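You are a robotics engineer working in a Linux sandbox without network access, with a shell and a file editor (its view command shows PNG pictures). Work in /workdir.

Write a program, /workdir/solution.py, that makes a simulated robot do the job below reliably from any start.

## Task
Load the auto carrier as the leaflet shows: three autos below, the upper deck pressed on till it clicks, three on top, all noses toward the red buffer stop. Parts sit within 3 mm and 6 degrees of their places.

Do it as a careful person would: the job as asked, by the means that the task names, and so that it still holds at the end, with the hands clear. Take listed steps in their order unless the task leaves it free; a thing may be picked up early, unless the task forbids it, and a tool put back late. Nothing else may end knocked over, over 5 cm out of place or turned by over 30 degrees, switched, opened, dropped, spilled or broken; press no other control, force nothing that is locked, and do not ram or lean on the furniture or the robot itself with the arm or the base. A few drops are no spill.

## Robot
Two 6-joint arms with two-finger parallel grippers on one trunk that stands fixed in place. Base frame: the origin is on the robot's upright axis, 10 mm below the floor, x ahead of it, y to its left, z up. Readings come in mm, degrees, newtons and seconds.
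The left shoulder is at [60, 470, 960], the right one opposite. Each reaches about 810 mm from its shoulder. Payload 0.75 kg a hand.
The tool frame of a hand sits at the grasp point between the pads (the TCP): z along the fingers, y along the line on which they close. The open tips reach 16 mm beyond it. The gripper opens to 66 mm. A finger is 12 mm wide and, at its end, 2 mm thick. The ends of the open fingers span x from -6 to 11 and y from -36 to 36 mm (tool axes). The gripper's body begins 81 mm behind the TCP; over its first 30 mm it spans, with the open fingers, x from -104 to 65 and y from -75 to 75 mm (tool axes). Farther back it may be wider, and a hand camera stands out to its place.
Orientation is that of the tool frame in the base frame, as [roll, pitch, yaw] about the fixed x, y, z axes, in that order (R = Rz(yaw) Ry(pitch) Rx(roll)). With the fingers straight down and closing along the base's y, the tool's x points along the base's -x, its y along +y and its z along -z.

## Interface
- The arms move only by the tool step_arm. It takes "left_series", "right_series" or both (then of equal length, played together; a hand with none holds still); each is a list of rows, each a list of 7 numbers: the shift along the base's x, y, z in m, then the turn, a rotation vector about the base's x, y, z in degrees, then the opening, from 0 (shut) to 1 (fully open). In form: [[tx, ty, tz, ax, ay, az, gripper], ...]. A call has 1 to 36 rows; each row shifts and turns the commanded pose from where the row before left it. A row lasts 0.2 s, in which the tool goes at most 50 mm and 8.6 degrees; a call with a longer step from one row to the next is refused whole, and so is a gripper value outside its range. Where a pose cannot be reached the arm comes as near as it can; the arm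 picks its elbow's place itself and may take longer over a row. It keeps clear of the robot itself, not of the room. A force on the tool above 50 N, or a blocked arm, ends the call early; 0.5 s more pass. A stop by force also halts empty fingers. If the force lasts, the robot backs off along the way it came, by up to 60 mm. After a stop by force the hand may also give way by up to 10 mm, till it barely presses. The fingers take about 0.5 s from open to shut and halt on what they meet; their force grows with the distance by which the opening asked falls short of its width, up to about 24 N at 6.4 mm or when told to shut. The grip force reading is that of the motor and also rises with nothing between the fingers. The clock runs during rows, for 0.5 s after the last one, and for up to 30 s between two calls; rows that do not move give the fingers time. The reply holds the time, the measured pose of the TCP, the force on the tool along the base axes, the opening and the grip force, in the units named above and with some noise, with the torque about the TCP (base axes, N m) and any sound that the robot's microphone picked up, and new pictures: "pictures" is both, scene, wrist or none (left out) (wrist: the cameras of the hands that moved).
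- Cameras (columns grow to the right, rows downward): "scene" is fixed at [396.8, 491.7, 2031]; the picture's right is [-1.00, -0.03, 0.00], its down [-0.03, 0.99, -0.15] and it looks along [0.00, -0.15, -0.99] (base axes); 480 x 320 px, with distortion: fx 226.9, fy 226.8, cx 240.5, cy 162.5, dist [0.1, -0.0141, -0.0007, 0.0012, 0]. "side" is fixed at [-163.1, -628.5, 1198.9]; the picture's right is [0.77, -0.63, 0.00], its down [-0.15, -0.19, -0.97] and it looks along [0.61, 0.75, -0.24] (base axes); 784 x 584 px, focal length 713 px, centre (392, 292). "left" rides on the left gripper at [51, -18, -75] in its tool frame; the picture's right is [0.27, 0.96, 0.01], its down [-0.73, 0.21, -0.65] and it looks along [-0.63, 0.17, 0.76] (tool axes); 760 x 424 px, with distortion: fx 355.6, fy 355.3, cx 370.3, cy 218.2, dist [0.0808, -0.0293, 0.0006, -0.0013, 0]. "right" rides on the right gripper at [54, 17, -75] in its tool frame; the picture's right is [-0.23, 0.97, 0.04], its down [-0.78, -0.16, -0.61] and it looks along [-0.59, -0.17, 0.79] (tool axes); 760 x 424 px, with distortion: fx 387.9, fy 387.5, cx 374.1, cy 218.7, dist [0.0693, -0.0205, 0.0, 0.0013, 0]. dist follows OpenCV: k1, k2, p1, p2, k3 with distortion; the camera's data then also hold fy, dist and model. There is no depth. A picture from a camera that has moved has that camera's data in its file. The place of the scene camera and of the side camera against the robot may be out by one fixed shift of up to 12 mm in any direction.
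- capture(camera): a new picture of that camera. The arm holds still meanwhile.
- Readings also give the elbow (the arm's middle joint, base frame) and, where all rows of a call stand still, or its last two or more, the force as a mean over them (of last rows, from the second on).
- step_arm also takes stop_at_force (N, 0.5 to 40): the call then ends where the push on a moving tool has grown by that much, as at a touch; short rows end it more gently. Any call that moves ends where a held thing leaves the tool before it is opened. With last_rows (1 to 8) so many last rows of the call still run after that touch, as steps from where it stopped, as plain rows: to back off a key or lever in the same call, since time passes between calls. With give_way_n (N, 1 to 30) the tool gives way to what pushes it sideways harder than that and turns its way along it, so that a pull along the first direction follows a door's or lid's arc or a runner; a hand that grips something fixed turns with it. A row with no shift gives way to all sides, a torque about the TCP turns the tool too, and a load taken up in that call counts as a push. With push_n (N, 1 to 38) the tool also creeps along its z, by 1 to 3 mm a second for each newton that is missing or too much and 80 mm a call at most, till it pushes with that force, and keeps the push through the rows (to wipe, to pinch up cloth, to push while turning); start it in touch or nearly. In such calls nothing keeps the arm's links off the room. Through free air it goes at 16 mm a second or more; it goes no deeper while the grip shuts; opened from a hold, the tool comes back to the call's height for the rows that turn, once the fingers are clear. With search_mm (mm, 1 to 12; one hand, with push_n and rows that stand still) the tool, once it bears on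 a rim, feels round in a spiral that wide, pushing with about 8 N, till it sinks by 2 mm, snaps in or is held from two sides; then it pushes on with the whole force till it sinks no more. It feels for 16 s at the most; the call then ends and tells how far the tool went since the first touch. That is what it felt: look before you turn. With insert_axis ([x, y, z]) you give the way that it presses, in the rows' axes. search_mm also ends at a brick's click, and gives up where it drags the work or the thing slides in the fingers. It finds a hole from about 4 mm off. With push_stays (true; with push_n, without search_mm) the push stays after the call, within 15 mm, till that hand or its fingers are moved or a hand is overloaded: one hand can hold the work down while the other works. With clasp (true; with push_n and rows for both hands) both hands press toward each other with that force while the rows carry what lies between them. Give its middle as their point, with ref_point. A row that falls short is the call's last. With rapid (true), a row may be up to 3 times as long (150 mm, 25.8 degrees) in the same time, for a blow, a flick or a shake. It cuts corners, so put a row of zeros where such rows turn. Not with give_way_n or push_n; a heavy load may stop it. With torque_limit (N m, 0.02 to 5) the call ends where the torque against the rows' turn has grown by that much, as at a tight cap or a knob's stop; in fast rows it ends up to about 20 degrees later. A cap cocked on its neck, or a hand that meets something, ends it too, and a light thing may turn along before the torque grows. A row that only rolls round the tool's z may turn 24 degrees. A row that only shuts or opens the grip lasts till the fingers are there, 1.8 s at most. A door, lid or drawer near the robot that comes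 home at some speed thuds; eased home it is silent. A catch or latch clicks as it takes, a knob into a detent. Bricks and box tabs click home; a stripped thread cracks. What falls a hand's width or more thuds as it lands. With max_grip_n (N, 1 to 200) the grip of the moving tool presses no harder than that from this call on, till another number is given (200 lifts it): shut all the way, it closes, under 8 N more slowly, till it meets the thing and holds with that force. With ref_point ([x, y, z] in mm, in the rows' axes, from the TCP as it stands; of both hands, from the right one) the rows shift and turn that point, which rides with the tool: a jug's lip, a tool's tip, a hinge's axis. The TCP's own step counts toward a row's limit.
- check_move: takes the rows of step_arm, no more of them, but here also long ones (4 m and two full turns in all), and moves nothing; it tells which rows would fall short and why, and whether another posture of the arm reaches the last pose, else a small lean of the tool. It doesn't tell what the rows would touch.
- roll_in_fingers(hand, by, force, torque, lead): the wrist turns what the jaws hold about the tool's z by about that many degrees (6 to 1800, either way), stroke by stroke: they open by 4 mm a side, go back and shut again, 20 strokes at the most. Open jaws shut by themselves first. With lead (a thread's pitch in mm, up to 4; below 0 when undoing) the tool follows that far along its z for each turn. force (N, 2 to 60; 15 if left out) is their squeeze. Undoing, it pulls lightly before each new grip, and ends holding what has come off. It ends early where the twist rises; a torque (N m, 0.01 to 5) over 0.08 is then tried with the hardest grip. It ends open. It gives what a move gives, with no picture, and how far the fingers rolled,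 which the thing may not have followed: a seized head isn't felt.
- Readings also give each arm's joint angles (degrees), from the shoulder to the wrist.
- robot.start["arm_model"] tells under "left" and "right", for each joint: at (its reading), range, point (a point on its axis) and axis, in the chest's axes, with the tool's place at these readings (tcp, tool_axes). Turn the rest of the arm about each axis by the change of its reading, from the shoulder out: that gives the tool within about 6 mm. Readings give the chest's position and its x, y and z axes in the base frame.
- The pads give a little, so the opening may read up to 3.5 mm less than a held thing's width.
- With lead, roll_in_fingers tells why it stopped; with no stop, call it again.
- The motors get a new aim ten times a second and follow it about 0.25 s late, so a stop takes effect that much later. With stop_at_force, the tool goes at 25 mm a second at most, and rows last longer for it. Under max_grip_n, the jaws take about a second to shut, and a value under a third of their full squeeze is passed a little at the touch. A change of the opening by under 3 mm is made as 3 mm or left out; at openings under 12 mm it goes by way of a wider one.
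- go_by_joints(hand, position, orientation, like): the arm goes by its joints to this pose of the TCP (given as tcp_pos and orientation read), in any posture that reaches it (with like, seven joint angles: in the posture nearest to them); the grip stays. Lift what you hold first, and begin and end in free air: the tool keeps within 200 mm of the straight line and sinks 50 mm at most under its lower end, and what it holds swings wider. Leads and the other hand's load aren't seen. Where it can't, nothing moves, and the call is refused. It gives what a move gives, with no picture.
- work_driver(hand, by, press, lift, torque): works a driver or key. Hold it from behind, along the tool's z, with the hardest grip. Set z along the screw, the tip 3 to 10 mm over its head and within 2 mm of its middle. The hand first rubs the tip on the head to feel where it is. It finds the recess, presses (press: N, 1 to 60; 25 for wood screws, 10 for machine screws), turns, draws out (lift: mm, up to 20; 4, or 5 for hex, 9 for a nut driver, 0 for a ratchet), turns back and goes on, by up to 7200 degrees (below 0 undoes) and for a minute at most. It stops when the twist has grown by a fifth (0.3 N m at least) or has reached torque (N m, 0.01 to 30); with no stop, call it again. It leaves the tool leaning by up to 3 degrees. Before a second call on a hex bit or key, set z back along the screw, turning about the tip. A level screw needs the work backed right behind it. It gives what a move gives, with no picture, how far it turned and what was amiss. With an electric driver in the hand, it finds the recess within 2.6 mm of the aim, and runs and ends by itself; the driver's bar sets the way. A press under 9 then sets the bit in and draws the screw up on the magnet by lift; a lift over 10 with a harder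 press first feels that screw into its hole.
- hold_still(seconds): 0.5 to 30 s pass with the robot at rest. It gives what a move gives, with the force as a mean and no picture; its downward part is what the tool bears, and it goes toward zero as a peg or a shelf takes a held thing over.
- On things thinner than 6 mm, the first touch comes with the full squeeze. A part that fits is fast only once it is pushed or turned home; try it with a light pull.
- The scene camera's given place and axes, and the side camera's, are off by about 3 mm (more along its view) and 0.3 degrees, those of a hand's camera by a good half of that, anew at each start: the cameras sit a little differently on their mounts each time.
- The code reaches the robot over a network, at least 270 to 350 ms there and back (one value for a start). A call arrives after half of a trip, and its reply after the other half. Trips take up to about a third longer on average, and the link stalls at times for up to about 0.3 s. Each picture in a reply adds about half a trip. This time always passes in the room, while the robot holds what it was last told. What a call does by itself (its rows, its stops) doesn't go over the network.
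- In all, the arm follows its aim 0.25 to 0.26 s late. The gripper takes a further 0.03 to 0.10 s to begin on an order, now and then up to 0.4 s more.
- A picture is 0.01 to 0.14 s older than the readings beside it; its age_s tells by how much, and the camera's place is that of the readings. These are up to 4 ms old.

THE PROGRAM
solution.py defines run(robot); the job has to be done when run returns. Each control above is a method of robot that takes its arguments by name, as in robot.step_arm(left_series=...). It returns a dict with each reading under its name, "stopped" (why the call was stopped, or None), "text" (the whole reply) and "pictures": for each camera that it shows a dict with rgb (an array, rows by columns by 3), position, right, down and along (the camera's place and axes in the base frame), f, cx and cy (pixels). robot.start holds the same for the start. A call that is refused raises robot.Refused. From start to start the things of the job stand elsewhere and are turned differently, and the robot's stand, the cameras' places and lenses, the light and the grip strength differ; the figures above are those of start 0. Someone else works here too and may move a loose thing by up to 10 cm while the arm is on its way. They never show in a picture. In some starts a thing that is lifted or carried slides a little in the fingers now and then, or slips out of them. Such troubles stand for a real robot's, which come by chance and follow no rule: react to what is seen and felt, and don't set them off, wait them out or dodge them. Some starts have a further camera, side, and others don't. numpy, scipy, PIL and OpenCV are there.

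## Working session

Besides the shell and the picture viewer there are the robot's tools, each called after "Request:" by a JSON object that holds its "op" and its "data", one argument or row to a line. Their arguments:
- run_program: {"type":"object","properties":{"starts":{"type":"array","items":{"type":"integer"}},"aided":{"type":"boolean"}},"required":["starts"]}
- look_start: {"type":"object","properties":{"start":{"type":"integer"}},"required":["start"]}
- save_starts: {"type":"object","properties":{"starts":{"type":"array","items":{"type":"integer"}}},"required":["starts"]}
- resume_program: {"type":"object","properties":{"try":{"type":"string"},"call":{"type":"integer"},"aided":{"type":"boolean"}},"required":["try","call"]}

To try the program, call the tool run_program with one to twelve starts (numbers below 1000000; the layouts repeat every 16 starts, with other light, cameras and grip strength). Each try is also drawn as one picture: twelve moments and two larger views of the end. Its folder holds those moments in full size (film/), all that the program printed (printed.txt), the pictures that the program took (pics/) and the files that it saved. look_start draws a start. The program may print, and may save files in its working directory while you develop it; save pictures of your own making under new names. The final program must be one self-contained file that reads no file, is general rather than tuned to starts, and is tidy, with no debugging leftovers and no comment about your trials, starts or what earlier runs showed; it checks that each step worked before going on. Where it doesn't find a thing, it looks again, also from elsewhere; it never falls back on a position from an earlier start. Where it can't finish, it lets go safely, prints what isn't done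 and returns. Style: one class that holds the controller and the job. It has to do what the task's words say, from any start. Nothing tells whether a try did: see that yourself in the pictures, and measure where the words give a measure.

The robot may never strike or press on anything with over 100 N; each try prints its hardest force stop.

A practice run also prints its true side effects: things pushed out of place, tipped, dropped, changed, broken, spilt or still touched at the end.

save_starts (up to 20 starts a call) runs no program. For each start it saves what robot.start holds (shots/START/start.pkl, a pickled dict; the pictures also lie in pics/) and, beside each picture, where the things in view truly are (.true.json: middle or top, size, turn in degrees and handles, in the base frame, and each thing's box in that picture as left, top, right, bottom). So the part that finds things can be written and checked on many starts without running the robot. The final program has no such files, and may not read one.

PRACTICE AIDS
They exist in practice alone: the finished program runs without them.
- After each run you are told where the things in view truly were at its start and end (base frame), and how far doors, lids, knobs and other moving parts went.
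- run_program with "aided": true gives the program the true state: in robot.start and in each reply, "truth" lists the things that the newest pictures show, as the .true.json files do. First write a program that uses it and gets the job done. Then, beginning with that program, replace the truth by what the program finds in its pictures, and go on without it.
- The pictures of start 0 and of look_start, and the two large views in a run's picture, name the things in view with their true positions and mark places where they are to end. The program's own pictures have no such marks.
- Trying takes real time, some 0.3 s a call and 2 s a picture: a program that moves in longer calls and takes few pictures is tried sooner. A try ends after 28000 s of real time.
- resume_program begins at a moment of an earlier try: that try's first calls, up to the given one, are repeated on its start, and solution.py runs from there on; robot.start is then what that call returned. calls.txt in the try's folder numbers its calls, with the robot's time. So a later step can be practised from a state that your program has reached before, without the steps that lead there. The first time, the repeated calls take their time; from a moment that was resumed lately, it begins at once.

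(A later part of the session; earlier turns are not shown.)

View /workdir/view/a.png

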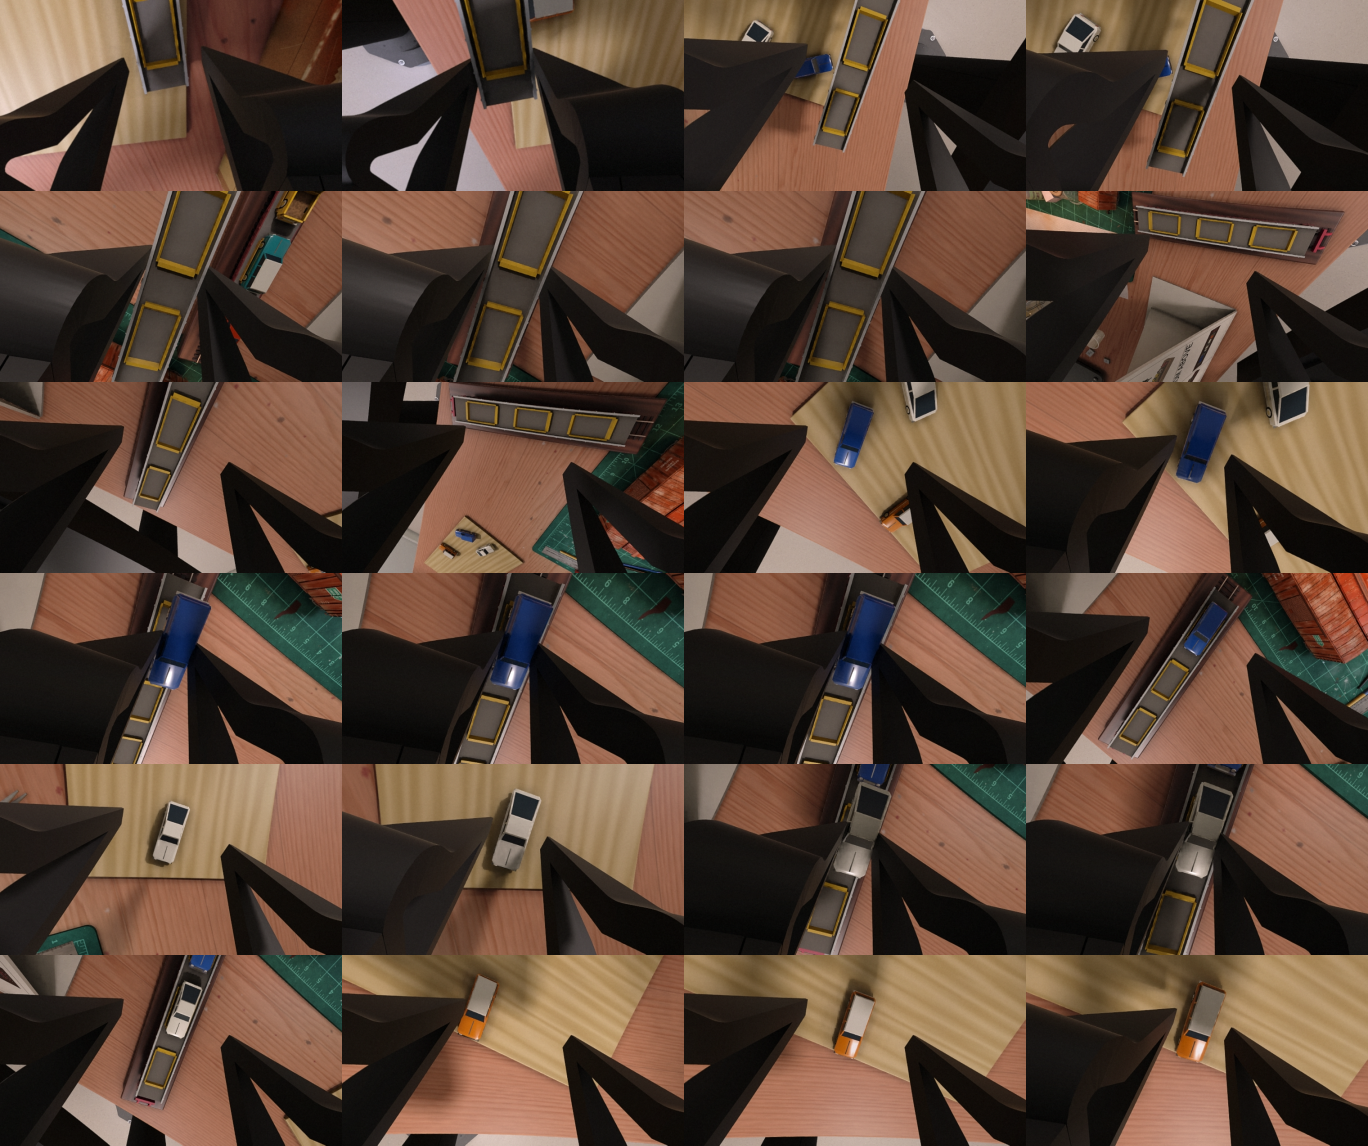

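```bash
cd /workdir && wc -l dev/*.py solution.py && sed -n 1,520p dev/job.py
```

```text
   226 dev/arms.py
   113 dev/geom.py
    10 dev/head.py
  1136 dev/job.py
   107 dev/leaflet.py
    90 dev/models.py
   281 dev/vision.py
  1927 solution.py
  3890 total
from arms import *
# ---- BEGIN
# --------------------------------------------------------------- the job

TROUBLES = (RuntimeError, ValueError, KeyError, cv2.error)
GRIP_FORCE = 18
PUSHES = (8, 16, 23, 30, 35, 38)
GRIP_TOLERANCE = (2, 1.2, 1.3, 1.5, 2, 1.5)
# How high above its seat a part is aimed for its release, and how high the deck stands till it is pressed home.
HOVER, UNPRESSED = 3.5, 1.3
# By kind of part and the side that it lies on: where the fingertips go (y, z), the width between
# them, and the roll at which the part is put down. A fallen part tips on from that roll by itself.
GRASPS = {("auto", 0): (0, 2.5, 21.8, 0), ("auto", 90): (0, 9.6, 13.0, 37), ("auto", 180): (0, 6.8, 21.8, 124),
          ("deck", 0): (0, 15, 34.2, 0), ("deck", 90): (9, 21.5, 9.4, 28)}
# How far a touched part, and an auto that rides on it, may have moved: along and about the base's axes.
NUDGED, SHAKEN = (3, 3, 0.7, 0.4, 0.4, 1.5), (4, 4, 2, 6, 6, 6)
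# With more of its paint around it, a fit is a patch of some larger thing. Wood is too like the other paints for that.
MOST_CAMOUFLAGE = {"red": 0.2, "teal": 0.12, "blue": 0.12}
PARKED = {"left": hand_pose((290, 300, 1100), -20), "right": hand_pose((290, -320, 1040), 20)}
LEAFLET_VIEWS = [hand_pose((x, y, 1100), yaw + swivel, lean) for swivel in (0, -18, 12) for x, y, yaw, lean in (
    (290, 400, 50, -15), (270, 470, 35, -20), (280, 400, 75, -15), (240, 460, 60, -20),
    (280, 530, 10, -18), (330, 430, 25, -15), (300, 340, 55, -20))]
# The space behind the deck where other things may stand. The hands keep out of it.
CLUTTER = shape([("white", [(x, y - back, z) for x, y in ends
                            for back, z in ((0, 0), (0, 60), (28, 128), (240, 128), (240, 0))])
                 for ends in (((-200, -60), (200, -60)), ((-230, 10), (-100, -75)))])


class AutoLoader:
    """Drives both arms, keeps track of the parts and loads the carrier."""

    def __init__(self, robot):
        self.robot = robot
        self.left, self.right = self.arms = [new_arm(hand, robot.start) for hand in ("left", "right")]
        self.left.other, self.right.other = self.right, self.left
        self.scale = 1.0
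        self.table = 800.0
        self.things = {}
        self.stays = []
        self.last_seen = {}
        self.hunches = []
        self.order = []
        self.loaded = set()
        self.brought = None
        self.placed = []
        self.clicked = False
        self.upset = False
        self.setbacks = 0
        self.fixtures = {}
        self.page = None
        self.ground = None
        self.backdrop = None
        self.take_readings(robot.start)

    # ------------------------------------------------------------ moving

    def take_readings(self, reply):
        for arm in self.arms:
            arm.joints = backward(arm, read_pose(reply, arm.hand), np.array(reply[arm.hand + "_joint angles"])[JOINTS])
            arm.width = reply[arm.hand + "_gripper_width"]
        self.clicked |= any(sound in str(reply.get("heard")) for sound in ("snap", "click"))
        for line in reply["text"].splitlines():  #DEV
            if not line.startswith(("left", "right", "chest", "time_s", "stopped")): note("text", line[:200])  #DEV

    def tool(self, arm):
        return forward(arm, arm.joints + arm.offsets)[0]

    def holder(self, name):
        return next((arm for arm in self.arms if arm.held == name), None)

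    def send(self, arm, steps, **options):
        """Run these shifts and turns of the command, up to a stop."""
        rows = []
        for step in steps:
            parts = 1 + int(max(norm(step[:3]) / 48, norm(step[3:]) / 8.5))
            rows += [[*(step[:3] / parts / 1000).tolist(), *(step[3:] / parts).tolist(),
                      float(arm.opening / OPEN)]] * parts
        for first in range(0, len(rows), 36):
            reply = self.robot.step_arm(**{arm.hand + "_series": rows[first:first + 36]}, **options)
            self.take_readings(reply)
            if reply["stopped"]:
                note("stopped", reply["stopped"])  #DEV
                arm.command = command_for(arm, arm.joints, 0)
                doubt_play(arm)
                break
        if arm.held:
            self.put(arm.held, self.tool(arm) @ arm.hold)
            if arm.width < 4:
                name, arm.held = arm.held, None
                self.forget(name)
                self.last_seen[name][2, 3] = self.rest_height(name) + 35
                self.nudge("carrier")
                raise RuntimeError(f"the {title(name)} has slipped out of the fingers")
        return reply

    def drive(self, arm, *goals, pace=12, free=True, swing=60):
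        """Take the tool through these true poses, leading each joint by its sag and dead band.

        No joint may turn by more than swing from one pose to the next.
        """
        way = [arm.joints + arm.offsets]
        for goal in goals:
            joints = posture(arm, goal)
            if joints is None or np.abs(joints - way[-1]).max() > swing:
                raise RuntimeError(f"the {arm.hand} arm does not reach {goal[:3, 3].round()}")
            way += between(arm, way[-1], joints, pace)
        steps = []
        for a, b in zip(way, way[1:]):
            command = command_for(arm, b - arm.offsets, np.clip((b - a) / 0.1, -1, 1))
            steps.append(gap(arm.command, command))
            arm.command = command
        reply = self.send(arm, steps + [np.zeros(6)])
        if norm(reply[arm.hand + "_ft_force"]) > 30 and norm(gap(goals[-1], self.tool(arm))[:3]) > 15:
            self.relax(arm)
            doubt_play(arm)
            raise RuntimeError(f"something holds the {arm.hand} hand back")
        if free and not reply["stopped"]:
            went = way[-1] - way[-2] if len(steps) > 3 else arm.joints + arm.offsets - way[0]
            learn_play(arm, went, np.abs(way[-1] - way[0])[1:5].max())
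        note("drive", arm.hand, len(steps), goals[-1][:3, 3], "err", gap(goals[-1], self.tool(arm)))  #DEV
        return reply

    def settle(self, arm, goal, tolerance):
        """Bring the tool to within a tolerance (along and about its axes) of a goal close by; False if held back."""
        shortfall = np.zeros(3)
        for attempt in range(8):
            self.drive(arm, goal)
            miss = twist(inv(goal) @ self.tool(arm))
            if np.all(np.abs(miss) < np.multiply(tolerance, 1 + attempt / 6)):
                break
            shortfall += miss[:3]
            if norm(shortfall) > 12:
                self.relax(arm)
                doubt_play(arm)
                return False
        return True

    def relax(self, arm):
        """Stop pressing on whatever the tool touches."""
        command = command_for(arm, arm.joints, 0)
        step, arm.command = gap(arm.command, command), command
        self.send(arm, [step / 2] * 2)

    def set_opening(self, arm, opening):
        arm.opening = opening
        self.send(arm, [np.zeros(6)] * (3 if opening else 6), max_grip_n=GRIP_FORCE)

    def bulk(self, name):
        return bulk(name, round(self.scale, 2))

    def room(self, body, T, spared, margin=0):
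        """How far a body at pose T is from the fixtures and, less a margin, from all parts but one."""
        gaps = [distance(body, T, *fixture) for fixture in self.fixtures.values()]
        gaps += [distance(body, T, self.bulk(name), thing.pose) - margin
                 for name, thing in self.things.items() if name != spared]
        return min(gaps, default=np.inf)

    def apart(self, arm, hand, T):
        """How far an arm's hand at pose T is from the other hand."""
        return distance(hand, T, bulk("hand", OPEN), self.tool(arm.other))

    def passable(self, arm, route):
        """Whether the hand and its load keep clear of everything on the way through these poses."""
        postures = [posture(arm, T) for T in route]
        if any(joints is None for joints in postures):
            return False
        hand = bulk("hand", round(max(arm.width, arm.opening)))
        bodies = [(hand, np.eye(4))] + ([(self.bulk(arm.held), arm.hold)] if arm.held else [])
        nearest = min(self.apart(arm, hand, self.tool(arm)) - 2, 16)
        for first, last in zip(postures, postures[1:]):
            for joints in between(arm, first, last, 25):
                T = forward(arm, joints)[0]
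                if self.apart(arm, hand, T) < nearest or any(
                        self.room(body, T @ U, arm.held, 15) < 0 or self.trespasses(body, T @ U) for body, U in bodies):
                    return False
        return True

    def outside(self, points):
        """How far these points lie outside the ground on which the job's parts were found."""
        return (points[..., :2] @ self.ground[:, :2].T + self.ground[:, 2]).max(-1)

    def trespasses(self, body, T):
        """Whether a body at pose T is low over the rest of the table, where other things stand."""
        points = apply(T, body.spots[::3])
        return self.ground is not None and np.any((self.outside(points) > 30) & (points[:, 2] < self.table + 75))

    def travel(self, arm, goal):
        """Go up, across and down to a goal, by the lowest free way."""
        arm.parked = False
        here = self.tool(arm)
        for height in (50, 70, 90, 115, 150, 200, 250, 300):
            first, last = (raised(arm, T, self.table + height) for T in (here, goal))
            hub = (330, arm.points[1, 1] / 4, max(first[2, 3], last[2, 3]))
            for stops in ([], [(first[:3, 3], last)], [(last[:3, 3], first)], [(hub, first), (hub, last)]):
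                route = [first, *(raised(arm, shift(*place) @ scaled(T, 0), 0) for place, T in stops), last]
                if self.passable(arm, route) and akin(arm, last, goal):
                    if self.drive(arm, *route, goal, pace=35, swing=360)["stopped"]:
                        raise RuntimeError(f"the {arm.hand} arm was stopped on its way")
                    return
        raise RuntimeError(f"the {arm.hand} hand has no free way")

    def park(self, arm):
        if not arm.parked and not arm.held:
            self.travel(arm, PARKED[arm.hand])
            arm.parked = True

    # ------------------------------------------------------------ seeing

    def snap(self, arm):
        """A new picture from a hand camera, with the fingers masked out."""
        picture = self.robot.capture(camera=arm.hand)["pictures"][arm.hand]
        arm.joints = backward(arm, camera_pose(picture) @ inv(arm.mount), arm.joints)
        view = develop(picture)
        if arm.width > OPEN - 2 and len(arm.mount_errors) < 7:
            learn_mount(arm, view)
        view.arm, view.joints = arm, arm.joints
        view.pose, tool, _ = true_camera(arm, arm.joints)
        view.clear &= 1 - outline(view, fingers(arm.width), inv(view.pose) @ tool, 4)
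        view.clear[:8] = 0
        view.fits = []  #DEV
        shot(view)  #DEV
        return view

    def in_view(self, view, T):
        """A pose in the base frame as one in the camera's frame and in the parts' nominal size."""
        return scaled(inv(view.pose) @ T, 1 / self.scale)

    def in_base(self, view, T):
        return view.pose @ scaled(T, self.scale)

    def rest_height(self, name):
        return self.table + (35.0 if name == "carrier" else 5.5) * self.scale

    def base(self, name):
        """The part with which one goes along once it is loaded."""
        return "carrier" if name in ["deck", *self.order[:3]] else "deck"

    def seat(self, name):
        """Where a part belongs, in the frame of its base."""
        if name not in AUTOS:
            return np.eye(4)
        level, bay = divmod(self.order.index(name), 3)
        return scaled(shift(BAYS[bay], 0, level * DECK_FLOOR), self.scale)

    def riders(self, name, T):
        """The poses of the parts that are loaded on one at pose T."""
        return {rider: T @ self.seat(rider) for rider in self.loaded if self.base(rider) == name}

    def unhidden(self, view, name, T):
        """The pixels in which neither the fingers nor the other parts hide a part at pose T."""
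        clear = view.clear.copy()
        own = outline(view, BODIES[name], self.in_view(view, T))
        poses = {other: thing.pose for other, thing in self.things.items() if other != name}
        for other, U in (poses | self.riders(name, T)).items():
            U = self.in_view(view, U)
            if U[2, 3] < 20:
                continue
            cover = outline(view, BODIES[other], U, 3)
            rows, columns = (a[::1 + len(a) // 100] for a in np.nonzero(own & cover))
            if len(rows):
                mine = cast(BODIES[name], *rays_through(view, self.in_view(view, T), columns, rows))[0]
                theirs = cast(BODIES[other], *rays_through(view, U, columns, rows))[0]
                both = np.isfinite(mine + theirs)
                if 2 * (theirs < mine)[both].sum() > both.sum():
                    clear &= 1 - cover
        return clear

    def match(self, view, name, guess, doubt, clear, slack):
        """Fit a part to the picture from a guess that may be some slack (mm) off, and rate the fit."""
        guess = self.in_view(view, guess)
        reach = int(np.clip(slack * view.K[0, 0] / norm(guess[:3, 3]), 5, 26))
        found = fit(view, BODIES[name], guess, doubt, clear, (reach, reach // 2 + 2, 4, 3))
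        found.paint = agreement(view, BODIES[name], found.pose, clear)
        found.shown = showing(view, BODIES[name], found.pose)
        found.score = found.share * found.paint * min(found.count / 50, 1)
        found.merit = found.score * found.count ** 0.5
        return found

    def search(self, view, name, radius, side):
        """Fits of a part, lying on this side, at its likeliest poses around the place where it was last seen."""
        if held := view.arm.held:
            cover = outline(view, BODIES[held], self.in_view(view, self.things[held].pose), 8)
            view = amended(view, clear=view.clear & (1 - cover))
        last = self.things[name].pose if name in self.things else self.last_seen[name]
        heights = [last[2, 3]] + [self.rest_height(name)] * bool(abs(last[2, 3] - self.rest_height(name)) > 10)
        guesses = [guess for z in heights for guess in likely_poses(
            view, BODIES[name], np.append(last[:2, 3], z), radius, self.scale, 3 if side else 4, side)]

        def fitted(guess):
            if name in AUTOS:
                return self.match(view, name, guess, (6, 6, 12, 6, 6, 8), view.clear, 6)
            return self.match(view, name, guess, (12, 12, 15, 5, 5, 5), self.unhidden(view, name, guess), 10)

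        if name in AUTOS:
            fits = [fitted(guess @ turn(z=flip)) for guess in guesses for flip in (0, 180)]
            fits = [found for found in fits
                    if found.score > 0.4 or camouflage(view, BODIES[name], found.pose) < MOST_CAMOUFLAGE.get(name, 1)]
        else:
            fits = [fitted(shift(*nearer * (view.pose - guess)[:3, 3]) @ facing(guess, last))
                    for guess in guesses for nearer in (-0.06, 0, 0.06)]
            fits.sort(key=lambda found: -found.merit)
            fits += [fitted(self.in_base(view, found.pose @ shift(bay))) for found in fits[:1] for bay in BAYS]
        lowest = self.rest_height(name) - (80 if self.ground is None else 22)
        enough = 0.25 if self.holder(name) else 0.55
        return [found for found in fits if found.shown > enough and self.in_base(view, found.pose)[2, 3] > lowest]

    def sight(self, view, name, radius=0):
        """A part's pose by this picture, or None. With a radius, it is also sought that far from where it was.

        A fit at the expected pose is believed more readily than one elsewhere, and rules out
        those that differ from it mainly in depth. A part in a hand cannot be far from where that holds it.
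        """
        thing, fits, confirmed = self.things.get(name), [], False
        if thing and showing(view, BODIES[name], self.in_view(view, thing.pose)) > (0.4 if name in AUTOS else 0.15):
            if self.ground is None:
                doubt, slack = (12, 12, 12, 4, 4, 4), 10
            else:
                doubt, slack = ((3, 3, 2, 4, 4, 4) if name in AUTOS else (2, 2, 1, 0.7, 0.7, 1.5)), 4
            mix_ups = [turn(z=180)] if name in AUTOS else [shift(bay * self.scale) for bay in BAYS if bay]
            guesses = [thing.pose] + [thing.pose @ mix_up for mix_up in mix_ups if radius]
            fits = [self.match(view, name, T, doubt, self.unhidden(view, name, T), slack) for T in guesses]
            if self.ground is not None and norm(gap(thing.pose, self.in_base(view, fits[0].pose))) < 9:
                fits[0].score += 0.07
                confirmed = fits[0].score > 0.3
            fits[0].merit *= 1.15
        elif thing and self.ground is not None:
            return None
        if radius and not (fits and fits[0].score > 0.48):
            for side in (0, 90, 180) if self.upset and name != "carrier" else (0,):
                fits += self.search(view, name, radius, side)
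        if thing and self.holder(name):
            fits = [found for found in fits if norm(gap(thing.pose, self.in_base(view, found.pose))[:3]) < 35]
        if confirmed:
            fits = [found for found in fits if not in_line(fits[0].pose, found.pose)]
        found = max(fits, key=lambda found: found.merit, default=None)
        self.fits = fits  #DEV
        if found: note("  see", name, len(fits), "%.2f %.2f %d" % (found.share, found.paint, found.count), gap(thing.pose, self.in_base(view, found.pose)) if thing else twist(self.in_base(view, found.pose))[:3].round(), side_of(self.in_base(view, found.pose)) or "")  #DEV
        if found: view.fits.append((name, found.pose))  #DEV
        if found is None or found.score < 0.25:
            self.hunches += [Record(name=name, score=weak.score, pose=self.in_base(view, weak.pose))
                             for weak in fits if weak.score > 0.11]
            return None
        self.hunches = [hunch for hunch in self.hunches if hunch.name != name]
        self.enter(view, name, found)
        return self.in_base(view, found.pose)

    def next_hunch(self, names):
        """The free place, not yet looked into, where one of these parts fitted best without being believed."""
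        for best in sorted(self.hunches, key=lambda hunch: -hunch.score):
            if best.name in names and self.room(self.bulk(best.name), best.pose, best.name) > -5:
                self.hunches = [hunch for hunch in self.hunches if norm(gap(best.pose, hunch.pose)[:2]) > 25]
                return best.pose[:3, 3]
        return None

    def forget(self, name):
        self.last_seen[name] = self.things.pop(name).pose.copy()

    def put(self, name, T, doubt=(100,) * 6):
        """Note that a part has come to a new pose, give or take a doubt along and about the base's axes."""
        grounded = self.ground is None or name == "carrier"
        level = grounded or abs(T[2, 3] - self.rest_height(name)) < 9 and tilt(T) < 4
        self.things[name] = Record(name=name, pose=T, anchor=T, doubt=np.array(doubt), sightings=[],
                                   grounded=grounded, level=level)
        for rider, U in self.riders(name, T).items():
            self.put(rider, U, SHAKEN if rider in AUTOS else NUDGED)

    def nudge(self, name):
        """Note that a part and its load may have been shifted a little."""
        if name in self.things:
            self.put(name, self.things[name].pose, NUDGED)

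    def enter(self, view, name, found):
        """Add a fit to the sightings of a part. If it does not agree with them, the part has moved."""
        wobble = inv(axes(found.pose)) @ lever(found.pose[:3, 3]) * np.repeat([0.3, 0.2], 3)
        spread = (12 if name == "carrier" else 3) * inv(found.info + 1e-3 * np.eye(6)) + wobble @ wobble.T
        sighting = Record(arm=view.arm, joints=view.joints, eye=view.pose[:3, 3], pose=found.pose,
                          weight=np.linalg.cholesky(inv(spread)).T, misfit=0.0)
        T = self.in_base(view, found.pose)
        leap = 60 if self.ground is None else 20 if name == "carrier" else 8
        if name not in self.things or np.abs(gap(self.things[name].pose, T)).max() > leap:
            self.put(name, T)
        thing = self.things[name]
        if not thing.sightings:
            self.stays.append(thing)
        thing.sightings.append(sighting)
        self.adjust()
        view.pose = true_camera(view.arm, view.joints)[0]
        if sighting.misfit > 12: note("  misfit", name, sighting.misfit)  #DEV
        if sighting.misfit > 40 and len(thing.sightings) > 1 and found.shown > 0.5 * (name not in AUTOS):
            thing.sightings.pop()
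            self.put(name, T)
            self.enter(view, name, found)

    def adjust(self):
        """Refine the arms' errors, the parts' size, the table's height and all poses from all sightings."""
        size = 14 + 6 * len(self.stays)
        for sweep in range(8):
            H, g = np.zeros((size, size)), np.zeros(size)

            def add(index, J, residual, trust=1.0):
                H[np.ix_(index, index)] += trust * J.T @ J
                g[index] -= trust * J.T @ residual

            add([12, 13], np.diag([1 / 0.06, 1 / 20]), [(self.scale - 1) / 0.06, (self.table - 800) / 20])
            for k, arm in enumerate(self.arms):
                at_work = forward(arm, np.array([35, 35, 70, 0, 75, 0]))[1][:3] / 8
                J = np.vstack([np.eye(6) / 3, at_work])
                add(6 * k + np.arange(6), J, J @ arm.offsets)
            for k, stay in enumerate(self.stays):
                own = 14 + 6 * k + np.arange(6)
                add(own, np.diag(1 / stay.doubt), gap(stay.anchor, stay.pose) / stay.doubt)
                if stay.level:
                    slant = np.degrees([-stay.pose[1, 2], stay.pose[0, 2]]) / 0.7
                    add(own[3:5], np.eye(2) / 0.7, slant, 1 / (1 + slant @ slant / 4))
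                if stay.grounded:
                    above = (stay.pose[2, 3] - self.rest_height(stay.name)) / 2
                    add([own[2], 13], np.array([[0.5, -0.5]]), [above], 1 / (1 + above ** 2 / 4))
                for seen in stay.sightings:
                    camera, tool, J = true_camera(seen.arm, seen.joints)
                    T = camera @ scaled(seen.pose, self.scale)
                    ray = T[:3, 3] - camera[:3, 3]
                    weight = seen.weight @ axes(T).T
                    J = np.c_[lever(T[:3, 3] - tool[:3, 3]) @ J, np.r_[ray / self.scale, 0, 0, 0], -np.eye(6)]
                    residual = weight @ gap(stay.pose, T)
                    seen.misfit = residual @ residual if sweep else seen.misfit
                    add(np.r_[6 * (seen.arm is self.right) + np.arange(6), 12, own], weight @ J, residual,
                        1 / (1 + seen.misfit / 12))
            step = np.linalg.solve(H, g)
            self.left.offsets += step[:6]
            self.right.offsets += step[6:12]
            self.scale += step[12]
            self.table += step[13]
            for stay, change in zip(self.stays, step[14:].reshape(-1, 6)):
                stay.pose = moved(stay.pose, change)
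            if sweep and np.abs(step).max() < 0.1:
                break
        self.sd = np.sqrt(np.diag(inv(H)))  #DEV

    def spots(self, *names):
        """Points all over these parts."""
        return np.vstack([apply(self.things[name].pose, self.bulk(name).spots) for name in names])

    def vantage(self, arm, points, choices):
        """A picture of these points from the best of some (cost, pose) choices, where the hand hides few of them."""
        self.park(arm.other)
        lens, eye, hand = arm.lens, inv(arm.true_mount), bulk("hand", OPEN)
        clear = lens.clear & (1 - outline(lens, fingers(arm.width if arm.held else OPEN), eye))
        if arm.held:
            clear &= 1 - outline(lens, self.bulk(arm.held), eye @ arm.hold)
        clear = cv2.erode(clear, np.ones((21, 21)), borderValue=0)
        rated = []
        for cost, T in choices:
            within = raised(arm, T, 0)
            hidden = 1 - sample(clear, project(lens, apply(eye @ inv(within), points))[None]).mean()
            rated.append((cost + 15 * hidden + norm(gap(T, within)) / 60, within))
        for _, goal in sorted(rated, key=lambda choice: choice[0]):
            if posture(arm, goal, roomy=True) is not None and self.room(hand, goal, arm.held) > 22:
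                self.open_wide(arm)
                self.travel(arm, goal)
                return self.snap(arm)
        raise RuntimeError(f"the {arm.hand} camera cannot be brought over {points.mean(0).round()}")

    def look(self, arm, points, away, taken):
        """A picture of these points from this far away, from a side unlike those of the pictures taken."""
        here, eye, choices = self.tool(arm), arm.mount[:3, 3], []
        aims = [(19, -2.5 * eye[1], 0), (12, -4.5 * eye[1], 0)] if arm.held else [(9, 0, 0), (20, 0, 0)]
        for yaw, lean, roll, ray in product(range(0, 360, 15), (5, 25), (0, -15, 15), TIP + aims - eye):
            T = turn(z=yaw) @ turn(x=roll) @ hand_pose((0, 0, 0), 0, lean)
            T = shift(*points.mean(0) - apply(T, eye + away * ray / norm(ray))) @ T
            alike = sum(np.exp(-(norm(gap(view.pose, T @ arm.mount)[3:]) / 60) ** 2) for view in taken)
            choices.append((norm(gap(here, T)[3:]) / 150 + 3 * alike + abs(roll) / 30, T))
        taken.append(self.vantage(arm, points, choices))
        return taken[-1]

    def open_wide(self, arm):
        """Lift the fingers clear of the parts, and have them open on their next move."""
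        if arm.held or arm.opening == OPEN:
            return
        for _ in range(4):
            T = self.tool(arm)
            if all(distance(bulk("hand", width), T, self.bulk(name), thing.pose) > 10
                   for name, thing in self.things.items() for width in (round(arm.width), OPEN)):
                break
            self.drive(arm, raised(arm, T, tips(T)[2] + 30), pace=35)
        arm.opening = OPEN

    def locate(self, name):
        """A part's pose. If it is not known, look for it where it was, and then all over the table.

        Whatever looks a little like it gets a closer look.
        """
        def seek(x, y, spread, away):
            self.last_seen[name] = shift(x, y, last[2, 3]) @ scaled(last, 0)
            arm = self.left if y > 40 or self.left.held else self.right
            area = [apply(self.last_seen[name], self.bulk(name).spots[::8]), around((x, y, last[2, 3]), spread)]
            self.sight(self.look(arm, np.vstack(area), away + 70 * (name not in AUTOS), views), name, 220)

        if name not in self.things and self.holder(name):
            self.check_hold(self.snap(self.holder(name)))
        views, last = [], self.last_seen[name]
        for place in [last[:2, 3]] * 3 + [(440, -250), (440, 0), (440, 250)]:
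            if name not in self.things:
                seek(*place, 70, 270)
            if name not in self.things and (hunch := self.next_hunch([name])) is not None:
                seek(*hunch[:2], 25, 250 if self.ground is None else 200)
        if name not in self.things:
            self.last_seen[name] = last
            raise RuntimeError(f"the {title(name)} is not to be seen")
        return self.things[name].pose

    # --------------------------------------------------------- surveying

    def read_leaflet(self):
        """The autos in the leaflet's order: below and then on top, each from the rear to the buffer stop."""
        arm, costs = self.left, np.zeros((6, 6))
        orders = np.array(list(permutations(range(6))))
        self.drive(arm, raised(arm, self.tool(arm), 1100), pace=35)
        for goal in LEAFLET_VIEWS:
            self.drive(arm, goal, pace=35, swing=360)
            view = self.snap(arm)
```

```bash
cd /workdir && sed -n 520,1000p dev/job.py
```

```text
            view = self.snap(arm)
            H = find_page(view)
            if H is None:
                continue
            self.page = Record(joints=view.joints, pose=page_pose(view, H)[0])
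            for bay, cost in drawn_autos(view, H):
                costs[bay] += cost
            totals = costs[range(6), orders].sum(1)
            best, second = np.argsort(totals)[:2]
            note("leaflet", orders[best], totals[best], totals[second])  #DEV
            if totals[second] - totals[best] > 18:
                self.fence_leaflet()
                return [list(AUTOS)[k] for k in orders[best]]
        raise RuntimeError("the leaflet cannot be read")

    def fence_leaflet(self):
        """Keep the hands out of a margin around the leaflet, which stands on the table like a tent."""
        camera = true_camera(self.left, self.page.joints)[0]
        foot = apply(camera @ self.page.pose, (PAGE[0] / 2, PAGE[1], 0))
        size = np.clip((self.table - camera[2, 3]) / (foot[2] - camera[2, 3]), 0.95, 1.05)
        page = camera @ scaled(self.page.pose, size)
        ridge = apply(page, (size * PAGE[0] / 2, 0, 0))
        depth, height = size * PAGE[1] * np.sin(np.radians([PAGE_LEAN, 90 - PAGE_LEAN]))
        profile = [(-18, 15), (18, 15), (55, -height), (-depth - 25, -height)]
        tent = [(side * (size * PAGE[0] / 2 + 15), y, z) for side in (1, -1) for y, z in profile]
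        self.fixtures["leaflet"] = shape([("white", tent)]), pose(ridge, (0, 0, heading(page)))

    def survey(self, arm, names, centre):
        """Find these parts, and look at them from enough sides to learn the arm's errors."""
        views = []
        for count in range(10):
            known = [name for name in names if name in self.things]
            middle = self.spots(*known).mean(0) if known else np.append(centre, self.rest_height(names[0]))
            if known == names:
                view = self.look(arm, self.spots(*names), 290, views)
            elif count > 1 and (hunch := self.next_hunch(names - self.things.keys())) is not None:
                view = self.look(arm, around(hunch, 30), 250, views)
            else:
                view = self.look(arm, around(middle, 100), 350, views)
            for name in names:
                self.last_seen[name] = shift(*middle[:2], self.rest_height(name))
                self.sight(view, name, 260)
            self.fence_leaflet()
            self.upset |= count > 4
            note("survey", arm.offsets, np.median(arm.mount_errors, 0)[:3], self.scale, self.table)  #DEV
            if count >= 3 and all(name in self.things and len(self.things[name].sightings) > (len(names) == 1) + 1
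                                  for name in names):
                return views
        for name in names:
            self.locate(name)
        return views

    def buffer_redness(self, views, T):
        """How red the pictures are where the buffer stop would be with the carrier at pose T."""
        beam = np.array([(131.3, y, 1.4) for y in range(-12, 13, 2)])
        values = []
        for view in views:
            pixels = project(view, apply(self.in_view(view, T), beam))[None]
            values += list(tone(sample(view.smooth, pixels))[sample(view.clear, pixels) > 0, 0])
        note("redness", len(values), np.mean(values or [0.0]))  #DEV
        return np.mean(values + [0.65] * 3)

    def align_arms(self):
        """Have both cameras sight one and the same part, so that the arms agree on where things are."""
        views = []
        for name in sorted(AUTOS, key=lambda name: -self.things[name].pose[1, 3])[:3]:
            if all(len({seen.arm.hand for seen in thing.sightings}) < 2 for thing in self.things.values()):
                self.sight(self.look(self.left, self.spots(name), 260, views), name, 70)

    def survey_table(self):
        """Find all parts, then fit them afresh in all pictures with what has been learnt of the arms."""
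        views = self.survey(self.left, ["carrier"], (460, 250)) + self.survey(self.right, ["deck", *AUTOS], (450, -110))
        for view in views:
            view.pose = true_camera(view.arm, view.joints)[0]
        carrier = self.things["carrier"]
        carrier.pose = max((carrier.pose, carrier.pose @ turn(z=180)), key=lambda T: self.buffer_redness(views, T))
        self.put("carrier", carrier.pose)
        for view, name in product(views, self.things):
            wanted = name == "carrier" or view.arm is self.left
            if wanted and showing(view, BODIES[name], self.in_view(view, self.things[name].pose)) > 0.6:
                self.sight(view, name)
        self.stays = [stay for stay in self.stays if stay is not carrier]
        self.adjust()
        self.attempt(self.align_arms)
        self.fence_leaflet()
        self.ground = ConvexHull(self.spots(*self.things)[:, :2]).equations
        self.backdrop = facing(self.things["deck"].pose, turn(z=90))
        self.fence_clutter("deck")
        return True

    def fence_clutter(self, name):
        """Keep the hands out of the space behind the deck's first place.

        If a part is found in that space again and again, the space is taken to begin behind the part.
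        """
        for depth in range(0, 90 if self.setbacks > 1 else 1, 3):
            fence = self.fixtures["clutter"] = CLUTTER, self.backdrop @ shift(y=-depth)
            if distance(self.bulk(name), self.things[name].pose, *fence) > min(4 * self.setbacks, 22):
                break

    # ---------------------------------------------------------- planning

    def side(self, name):
        """The side on which a part lies, or lay when it was taken up."""
        return self.holder(name).job.side if self.holder(name) else side_of(self.things[name].pose)

    def grips(self, name, side=0, offsets=None, leans=range(-25, 36, 5)):
        """Ways to hold a part, as jobs that lead nowhere yet. A grip is the tool's pose in the part's frame.

        After repeated setbacks the costs are shuffled, so that other ways get their turn.
        """
        kind, pitch, lifts = ("auto", 8, (0, 3)) if name in AUTOS else (name, 18, (0,))
        if (kind, abs(side)) not in GRASPS:
            return []
        y, z, width, edge = GRASPS[kind, abs(side)]
        middle = scaled(pose((0, y * np.sign(side), z), (-side, 0, 0)), self.scale)
        if side:
            offsets, leans, lifts = [0], range(-20, 21, 5), (0,)
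        jobs, chance = [], np.random.default_rng(self.setbacks)
        for flip, lean, offset, margin, lift in product(
                (180, 0), leans, offsets or pitch * np.arange(-2, 3), (13, 7), lifts):
            cost = ((lean - 10) / 20) ** 2 + (offset / pitch) ** 2 * (not offsets)
            cost += 3 * (chance.random() * self.setbacks > 1)
            jobs.append(Record(cost=cost + 0.3 * (flip == 0) + 2 * (margin < 10) + 2 * lift, side=side, lift=lift,
                               grip=middle @ hand_pose((offset, 0, 0), flip, lean), edge=edge * np.sign(side),
                               width=width * self.scale, opening=round(width * self.scale) + margin, poses=[]))
        return jobs

    def rolled(self, name, job, T, roll):
        """The part's pose and the grip on it, if the hand is rolled about the part's length at pose T.

        Where the part is taken, the hand alone is rolled, and its fingers keep clear of the ground.
        Later the part rolls with it.
        """
        if job.poses:
            return shift(z=abs(np.radians(roll)) * job.width / 2) @ T @ turn(x=roll), job.grip
        up = turn(x=job.side)[2, :3]
        pivot = shift(*tips(job.grip) + (4 if name in AUTOS else 7) * up)
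        grip = pivot @ turn(x=roll) @ inv(pivot) @ job.grip
        for up in (up, T[2, :3]):
            ground = self.scale * (BODIES[name].spots @ up).min()
            lowest = (apply(grip, bulk("hand", job.opening).spots) @ up).min()
            grip = shift(*up * max(ground + 2 + job.lift - lowest, 0)) @ grip
        return T, grip

    def stance(self, arm, name, job, T, limit):
        """A job continued to the part's pose T with the best roll about its length, or None."""
        rolls = np.array([0] if job.side and job.poses else [0, 2, -2, 4, -4, 8, -8, 12, -12, 16, -16, 20, -20])
        wrist = apply(job.grip, (0, 0, -WRIST))
        wrists = apply(T, Rotation.from_euler("x", rolls[:, None], degrees=True).apply(wrist))
        reach = norm(wrists + (0, 0, 30) - arm.points[1])
        costs = job.cost + (rolls / (3 if job.poses or job.side else 5)) ** 2 + (np.maximum(reach - 520, 0) / 45) ** 2
        hand, best = bulk("hand", job.opening), None
        for cost, roll in sorted(zip(costs[reach < REACH - 4], rolls[reach < REACH - 4])):
            if cost >= limit:
                break
            U, grip = self.rolled(name, job, T, roll)
            if posture(arm, U @ grip, roomy=True) is None:
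                continue
            if arm.other.held and any(self.apart(arm, hand, shift(z=z) @ U @ grip) < 22 for z in range(0, 140, 20)):
                continue
            cost += max(3 - self.room(hand, U @ grip, name), 0) ** 2
            if cost < limit:
                limit, best = cost, amended(job, cost=cost, grip=grip, poses=job.poses + [U])
                best.roll = getattr(job, "roll", ()) + (int(roll),)  #DEV
        return best

    def plan(self, arm, name, jobs, poses, limit=60, span=0):
        """These jobs, each continued to one of these poses: the best one, and then those within a span of it."""
        plans = []
        for job, T in product(sorted(jobs, key=lambda job: job.cost), poses):
            if job.cost < limit and (job := self.stance(arm, name, job, T, limit)):
                plans.append(job)
                limit = min(limit, job.cost + span)
        return sorted((job for job in plans if job.cost <= limit), key=lambda job: job.cost)

    def takes(self, arm, name, grips=None):
        """The ways in which an arm can take a part where it is, or the one in which it holds it."""
        source = self.things[name].pose
        if arm.held:
            return [amended(arm.job, cost=0, grip=inv(arm.hold), poses=[source])]
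        return self.plan(arm, name, grips or self.grips(name, self.side(name)), [source], span=8)

    def free_spots(self, arm, name):
        """Poses for a part on the ground between the arms, each with its cost: the even and central ones first."""
        middle = np.array([400, -10, self.table + 3])
        view = self.look(arm, around(middle, 90), 330, [])
        for other in self.things.keys() & AUTOS.keys() - self.loaded - {arm.held}:
            self.sight(view, other, 130 * (other == name))
        grid, pixels = plan_view(view, middle, 200, 2)
        tones = cv2.GaussianBlur(tone(sample(view.smooth, pixels)) * STRESS, (0, 0), 1.5)
        rough = norm(cv2.morphologyEx(tones, cv2.MORPH_GRADIENT, np.ones((3, 3))))
        rough[sample(view.clear, pixels) == 0] = 0.3
        rough += np.maximum(self.outside(grid) - 20, 0) / (1 if name in AUTOS else 70)
        self.rough = rough  #DEV
        spots, half = [], 20 if name in AUTOS else 58
        for yaw in range(0, 180, 30):
            footprint = np.zeros((2 * half + 1,) * 2, np.uint8)
            cv2.fillConvexPoly(footprint, np.int32(cv2.boxPoints(((half, half), (2 * half - 6, 22), yaw)).round()), 1)
            costs = 25 * cv2.dilate(rough, footprint)[::6, ::6] + (norm(grid[::6, ::6] - middle) / 150) ** 2
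            spots += [(cost, *place[:2], yaw) for cost, place in zip(costs.flat, grid[::6, ::6].reshape(-1, 3))]
        spots, chosen = np.array(sorted(spots)), []
        while len(spots) and spots[0, 0] < 30 and len(chosen) < 160:
            cost, x, y, yaw = spots[0]
            spot = pose((x, y, middle[2]), (0, 0, yaw))
            free = self.outside(spot[:3, 3]) < 0 and self.room(self.bulk(name), spot, name) > 16
            chosen += [(cost, spot), (cost, spot @ turn(z=180))] * bool(free)
            spots = spots[norm(spots[:, 1:] - spots[0, 1:]) > 28 * free]
        return chosen

    def plan_relay(self, arm, name, target):
        """How an arm can put a part on a spot where it rights itself, or from which the left arm can load it."""
        spots = self.free_spots(arm, name)
        takes, gives = self.takes(arm, name), self.plan(self.left, name, self.grips(name), [target], span=5)
        best, limit = [], 80
        for count, (cost, spot) in enumerate(spots):
            if not (takes and gives) or cost > limit or best and count > 30:
                break
            if takes[0].side:
                spot = spot @ scaled(lying(BODIES[name], takes[0].edge), self.scale)
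            elif onward := self.plan(self.left, name, gives, [spot], gives[0].cost + 4 + 2 * self.setbacks):
                cost += 2 * onward[0].cost
            else:
                continue
            for job in self.plan(arm, name, takes, [spot], limit - cost):
                best, limit = [job], job.cost + cost
                note("  relay", count, spot[:2, 3], heading(spot), cost, job.cost)  #DEV
        return best

    def plan_handover(self):
        """How the right arm can take the deck by one end and hold it out, with the way down to its middle free."""
        source = self.things["deck"].pose
        end = -np.sign(source[1, 0])
        grips = []
        for job in self.grips("deck", 0, [70 * end, 84 * end], range(-35, 36, 5)):
            free = (end * apply(job.grip, bulk("hand", OPEN).spots)[:, 0]).min()
            if free > 5:
                grips.append(amended(job, cost=job.cost + max(48 - free, 0) / 3))
        takes = self.takes(self.right, "deck", grips)
        for height in (45, 60, 80):
            spots = [pose((x, y, self.table + height), (0, 0, -90 * end)) for x in (400, 440) for y in (0, 30)]
            spots = [spot for spot in spots if self.room(self.bulk("deck"), spot, "deck") > 18]
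            if jobs := self.plan(self.right, "deck", takes, spots):
                return jobs
        return []

    # ---------------------------------------------------------- handling

    def pick(self, arm, name, job):
        """Take hold of a part as planned, looking at it again on the way down.

        If the fingers meet the ground early, the part lies that much higher than it looked.
        """
        note("pick", arm.hand, name, job.cost, "side", job.side, "roll", job.roll, tips(job.grip), "lean", np.degrees(np.arcsin(job.grip[2, 0])), job.opening)  #DEV

        def above(T, height):
            return shift(z=height) @ T @ job.grip

        def look_again(T, radius, slack):
            if self.sight(self.snap(arm), name, radius) is None:
                self.forget(name)
            elif np.abs(gap(T, self.things[name].pose)).max() < slack:
                return self.things[name].pose
            raise RuntimeError(f"the {title(name)} is not where it was")

        self.park(arm.other)
        self.open_wide(arm)
        self.travel(arm, above(job.poses[0], 45))
        T = look_again(job.poses[0], 150, 20)
        arm.opening = job.opening
        self.drive(arm, above(T, 22))
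        T = look_again(T, 70, 8)
        self.drive(arm, above(T, 6))
        if not self.settle(arm, above(T, 0), GRIP_TOLERANCE):
            T = shift(z=np.clip(gap(above(T, -2), self.tool(arm))[2], 0, 7)) @ T
            if not self.settle(arm, above(T, 0), GRIP_TOLERANCE):
                raise RuntimeError(f"something keeps the fingers from the {title(name)}")
        arm.hold = inv(self.tool(arm)) @ T
        arm.hold[1, 3] -= apply(arm.hold, tips(job.grip))[1]
        self.set_opening(arm, 0)
        note("gripped", arm.width, job.width, tips(inv(arm.hold)))  #DEV
        if not -6 < arm.width - job.width < 1 + 3 * bool(job.side):
            self.set_opening(arm, min(max(arm.width + 8, job.opening), OPEN))
            raise RuntimeError(f"the fingers missed the {title(name)}")
        arm.held, arm.job = name, job
        self.loaded.discard(name)
        if arm.other.held:
            self.relax(arm.other)
            self.let_go(arm.other)
            self.park(arm.other)

    def check_hold(self, view):
        """Measure how the part sits in the fingers. That it has slid is believed only of a much better fit."""
        arm = view.arm
        T = true_camera(arm, view.joints)[1] @ arm.hold
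        doubt, trust = ((3, 1, 0.4, 0.6, 0.6, 2), 1.5) if arm.held in AUTOS else ((3, 1, 2, 3, 5, 2), 1.1)
        fits = [self.match(view, arm.held, T, doubt, view.clear, 3)]
        fits[0].merit *= trust
        if fits[0].score * trust < 0.4:
            fits += [self.match(view, arm.held, T @ pose((x, 0, z), (0, pitch, 0)), (5, 1, 3, 3, 8, 2), view.clear, 5)
                     for x, z, pitch in product((-8, 0, 8), (0, -3), (-12, 0, 12))]
        found = max(fits, key=lambda found: found.merit)
        view.fits.append((arm.held, found.pose))  #DEV
        change = inv(T) @ self.in_base(view, found.pose)
        note("  hold", len(fits), "%.2f %.2f %d" % (found.share, found.paint, found.count), twist(change))  #DEV
        if found.score > 0.2:
            arm.hold, T = arm.hold @ change, T @ change
        self.put(arm.held, T)

    def let_go(self, arm):
        """Release the held part where it is, and draw the fingers clear of it."""
        arm.held = None
        self.set_opening(arm, arm.job.width + 9)
        T = self.tool(arm)
        way = (0, 0, 1) - T[2, 1] * T[:3, 1]
        self.drive(arm, raised(arm, shift(*32 * way / max(way[2], 0.3)) @ T, 0), pace=10)

    def lower(self, arm):
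        """Lower the held part till it is felt to rest, and release it."""
        top = self.tool(arm)
        height = apply(top @ arm.hold, self.scale * BODIES[arm.held].spots)[:, 2].min() - self.table
        for depth in np.arange(height + 3, 6, -6)[::-1]:
            self.drive(arm, shift(z=-depth) @ top, pace=4, free=False)
            if gap(top, self.tool(arm))[2] > 2.2 - depth:
                break
        self.relax(arm)
        self.let_go(arm)

    def set_down(self, arm, spot):
        """Put the held part on the table or the board."""
        name = arm.held
        self.travel(arm, shift(z=29) @ spot @ inv(arm.hold))
        self.check_hold(self.snap(arm))
        self.drive(arm, shift(z=10) @ spot @ inv(arm.hold))
        self.lower(arm)
        if arm.job.side:
            self.forget(name)

    def lay_aside(self, arm):
        """Put the held part on a free spot, or else back where it was taken."""
        for limit, (_, spot) in product((8, 30), self.free_spots(arm, arm.held)):
            for job in self.plan(arm, arm.held, self.takes(arm, arm.held), [spot], limit):
                return self.set_down(arm, job.poses[1])
        return self.set_down(arm, arm.job.poses[0])

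    def hold_out(self, arm, spot):
        """Bring the held part to a pose in the air."""
        self.travel(arm, spot @ inv(arm.hold))
        self.check_hold(self.snap(arm))
        self.drive(arm, spot @ inv(arm.hold))

    def follow(self, view, name):
        """A part's pose by a picture that may show too little of it for a fit.

        Its paints, and a few of the edges that should show, must then be in place.
        """
        T = self.sight(view, name)
        if T is None:
            T = self.things[name].pose
            clear = self.unhidden(view, name, T)
            edges = self.match(view, name, T, NUDGED, clear, 4).share
            if 0 < edges < 0.1 or agreement(view, BODIES[name], self.in_view(view, T), clear) < 0.34:
                self.forget(name)
                raise RuntimeError(f"the {name} is not where it was")
        return T

    def inspect(self, name, taken):
        """A close picture of a part that has been touched, in which it is found again."""
        view = self.look(self.left, self.spots(name), 165 if name in AUTOS else 220, taken)
        if self.sight(view, name, 130) is None:
            self.forget(name)
            raise RuntimeError(f"the {title(name)} is not where it was put")
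        return view

    def place(self, arm, hover):
        """Release the held part at a pose just above its seat, which is given in the frame of its base."""
        name, base = arm.held, self.base(arm.held)
        sink = 1.8 if name in AUTOS else 0.5

        def above(B, height):
            return shift(z=height) @ B @ hover @ inv(arm.hold)

        def miss(B):
            ends = np.array([(side * (17 if name in AUTOS else 108) * self.scale, 0, 0) for side in (1, -1)])
            off = apply(inv(B @ hover) @ self.tool(arm) @ arm.hold, ends) - ends
            note("  miss", off.ravel())  #DEV
            return np.abs(off[:, :2]).max(0)

        self.placed.append(name)
        B = self.things[base].pose
        if name in AUTOS:
            self.travel(arm, raised(arm, above(B, 27), 0))
            view = self.snap(arm)
        else:
            asides = [(z / 50 + abs(y) / 80, above(B, z) @ shift(x, y))
                      for x, y, z in product((0, -30), (-90, -65, 65, 90), (37, 60, 90))]
            view = self.vantage(arm, self.spots(base), [aside for aside in asides if akin(arm, aside[1], above(B, 0))])
        self.check_hold(view)
        B = self.follow(view, base)
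        if name == "deck":
            # Too little of the carrier shows beside the deck for this picture to tell its heading.
            swivel = gap(self.things[base].pose, B)[5]
            B = B @ turn(z=np.clip(swivel, -0.3, 0.3) - swivel)
        self.drive(arm, above(B, 25), above(B, 10))
        for attempt in range(8):
            if not self.settle(arm, above(B, 4.5 - sink), (1, 0.6, 1.5, 1, 1, 0.6)):
                raise RuntimeError(f"something keeps the {title(name)} from its seat")
            view = self.snap(arm)
            self.check_hold(view)
            B = self.follow(view, base) if name in AUTOS else B
            tolerance = np.multiply((1.6 if name in AUTOS else 1.2, 1), 1 + attempt / 8)
            if np.all(miss(B) < tolerance) or attempt == 7:
                self.drive(arm, above(B, -sink), pace=4, free=False)
                if np.all(miss(B) < tolerance) or self.clicked and name == "deck":
                    break
                if name == "deck" and miss(B).max() > 3.5:
                    self.nudge(base)
                    raise RuntimeError("the deck has dragged on the carrier")
        self.let_go(arm)
        self.nudge(base)

    def press_deck(self):
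        """Push on the middle of the deck with shut fingers."""
        arm, deck = self.left, self.things["deck"].pose
        ways = [Record(cost=(lean / 3) ** 2, grip=hand_pose((0, 0, DECK_FLOOR * self.scale), flip, lean),
                       side=0, lift=0, opening=0, poses=[]) for flip in (0, 180) for lean in range(-15, 16, 5)]
        for way in self.plan(arm, "deck", ways, [deck])[:1]:
            self.travel(arm, raised(arm, shift(z=45) @ deck @ way.grip, 0))
            touch = self.follow(self.snap(arm), "deck") @ way.grip
            arm.opening = 0
            self.drive(arm, shift(z=20) @ touch, pace=8)
            if not self.settle(arm, shift(z=7) @ touch, (3, 2, 3, 3, 3, 3)):
                raise RuntimeError("something keeps the fingers from the deck")
            self.push(arm)
            self.draw_back(arm, shift(z=30) @ touch)

    def push(self, arm):
        """Push along the fingers, harder and harder, till something clicks.

        The command sinks into the work by about 1 mm a newton. The rows undo the swerve that this gives the wrist.
        """
        T, J = forward(arm, arm.joints)
        swerve = J[:, 3:] @ np.linalg.solve(J, np.r_[T[:3, 2], 0, 0, 0])[3:]
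        for force, deeper in zip(PUSHES, np.diff(PUSHES, prepend=-7)):
            arm.command = moved(arm.command @ shift(z=deeper), -deeper * swerve)
            self.send(arm, [np.zeros(6)] * 4 + [-deeper * swerve / 5] * 5 + [np.zeros(6)] * 3, push_n=force)
            note("push", force, gap(T, forward(arm, arm.joints)[0]), swerve)  #DEV
            if self.clicked:
                break

    def draw_back(self, arm, goal):
        """Leave what the tool has pressed on, for a goal above it, however deep the command has sunk."""
        for _ in range(5):
            doubt_play(arm)
            self.drive(arm, goal, pace=8)
            if gap(goal, self.tool(arm))[2] > -6:
                return
        raise RuntimeError(f"the {arm.hand} hand does not come free")

    # ------------------------------------------------------------- steps

    def stray(self, name):
        """By how many tolerances a part is off its seat; at least two while it has not been seen there.

        The tolerances lie well within the job's, and widen a little for a part that was placed again.
        """
        thing, target = self.things[name], self.things[self.base(name)].pose @ self.seat(name)
        if self.holder(name):
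            return np.inf
        if name in AUTOS:
            body, tolerance = shift(z=6), (2.6, 2.6, 12, 7, 4, 2.7)
        else:
            body, tolerance = shift(z=DECK_FLOOR), (3.3, 3.3, 3, 6, 1.3, 0.75)
            target = facing(target, thing.pose) @ shift(z=UNPRESSED)
        T, target = thing.pose @ body, target @ body
        off = twist(inv(target) @ (slid(T, thing.sightings[-1].eye, target[2, 3]) if thing.sightings else T))
        off[2] = T[2, 3] - target[2, 3]
        if norm(off[:3]) < 30 and thing.sightings: note("seated?", name, off)  #DEV
        leeway = min(0.92 + 0.08 * self.placed.count(name), 1.3)
        return max(norm(off / tolerance) / leeway, 0 if thing.sightings else 2)
```

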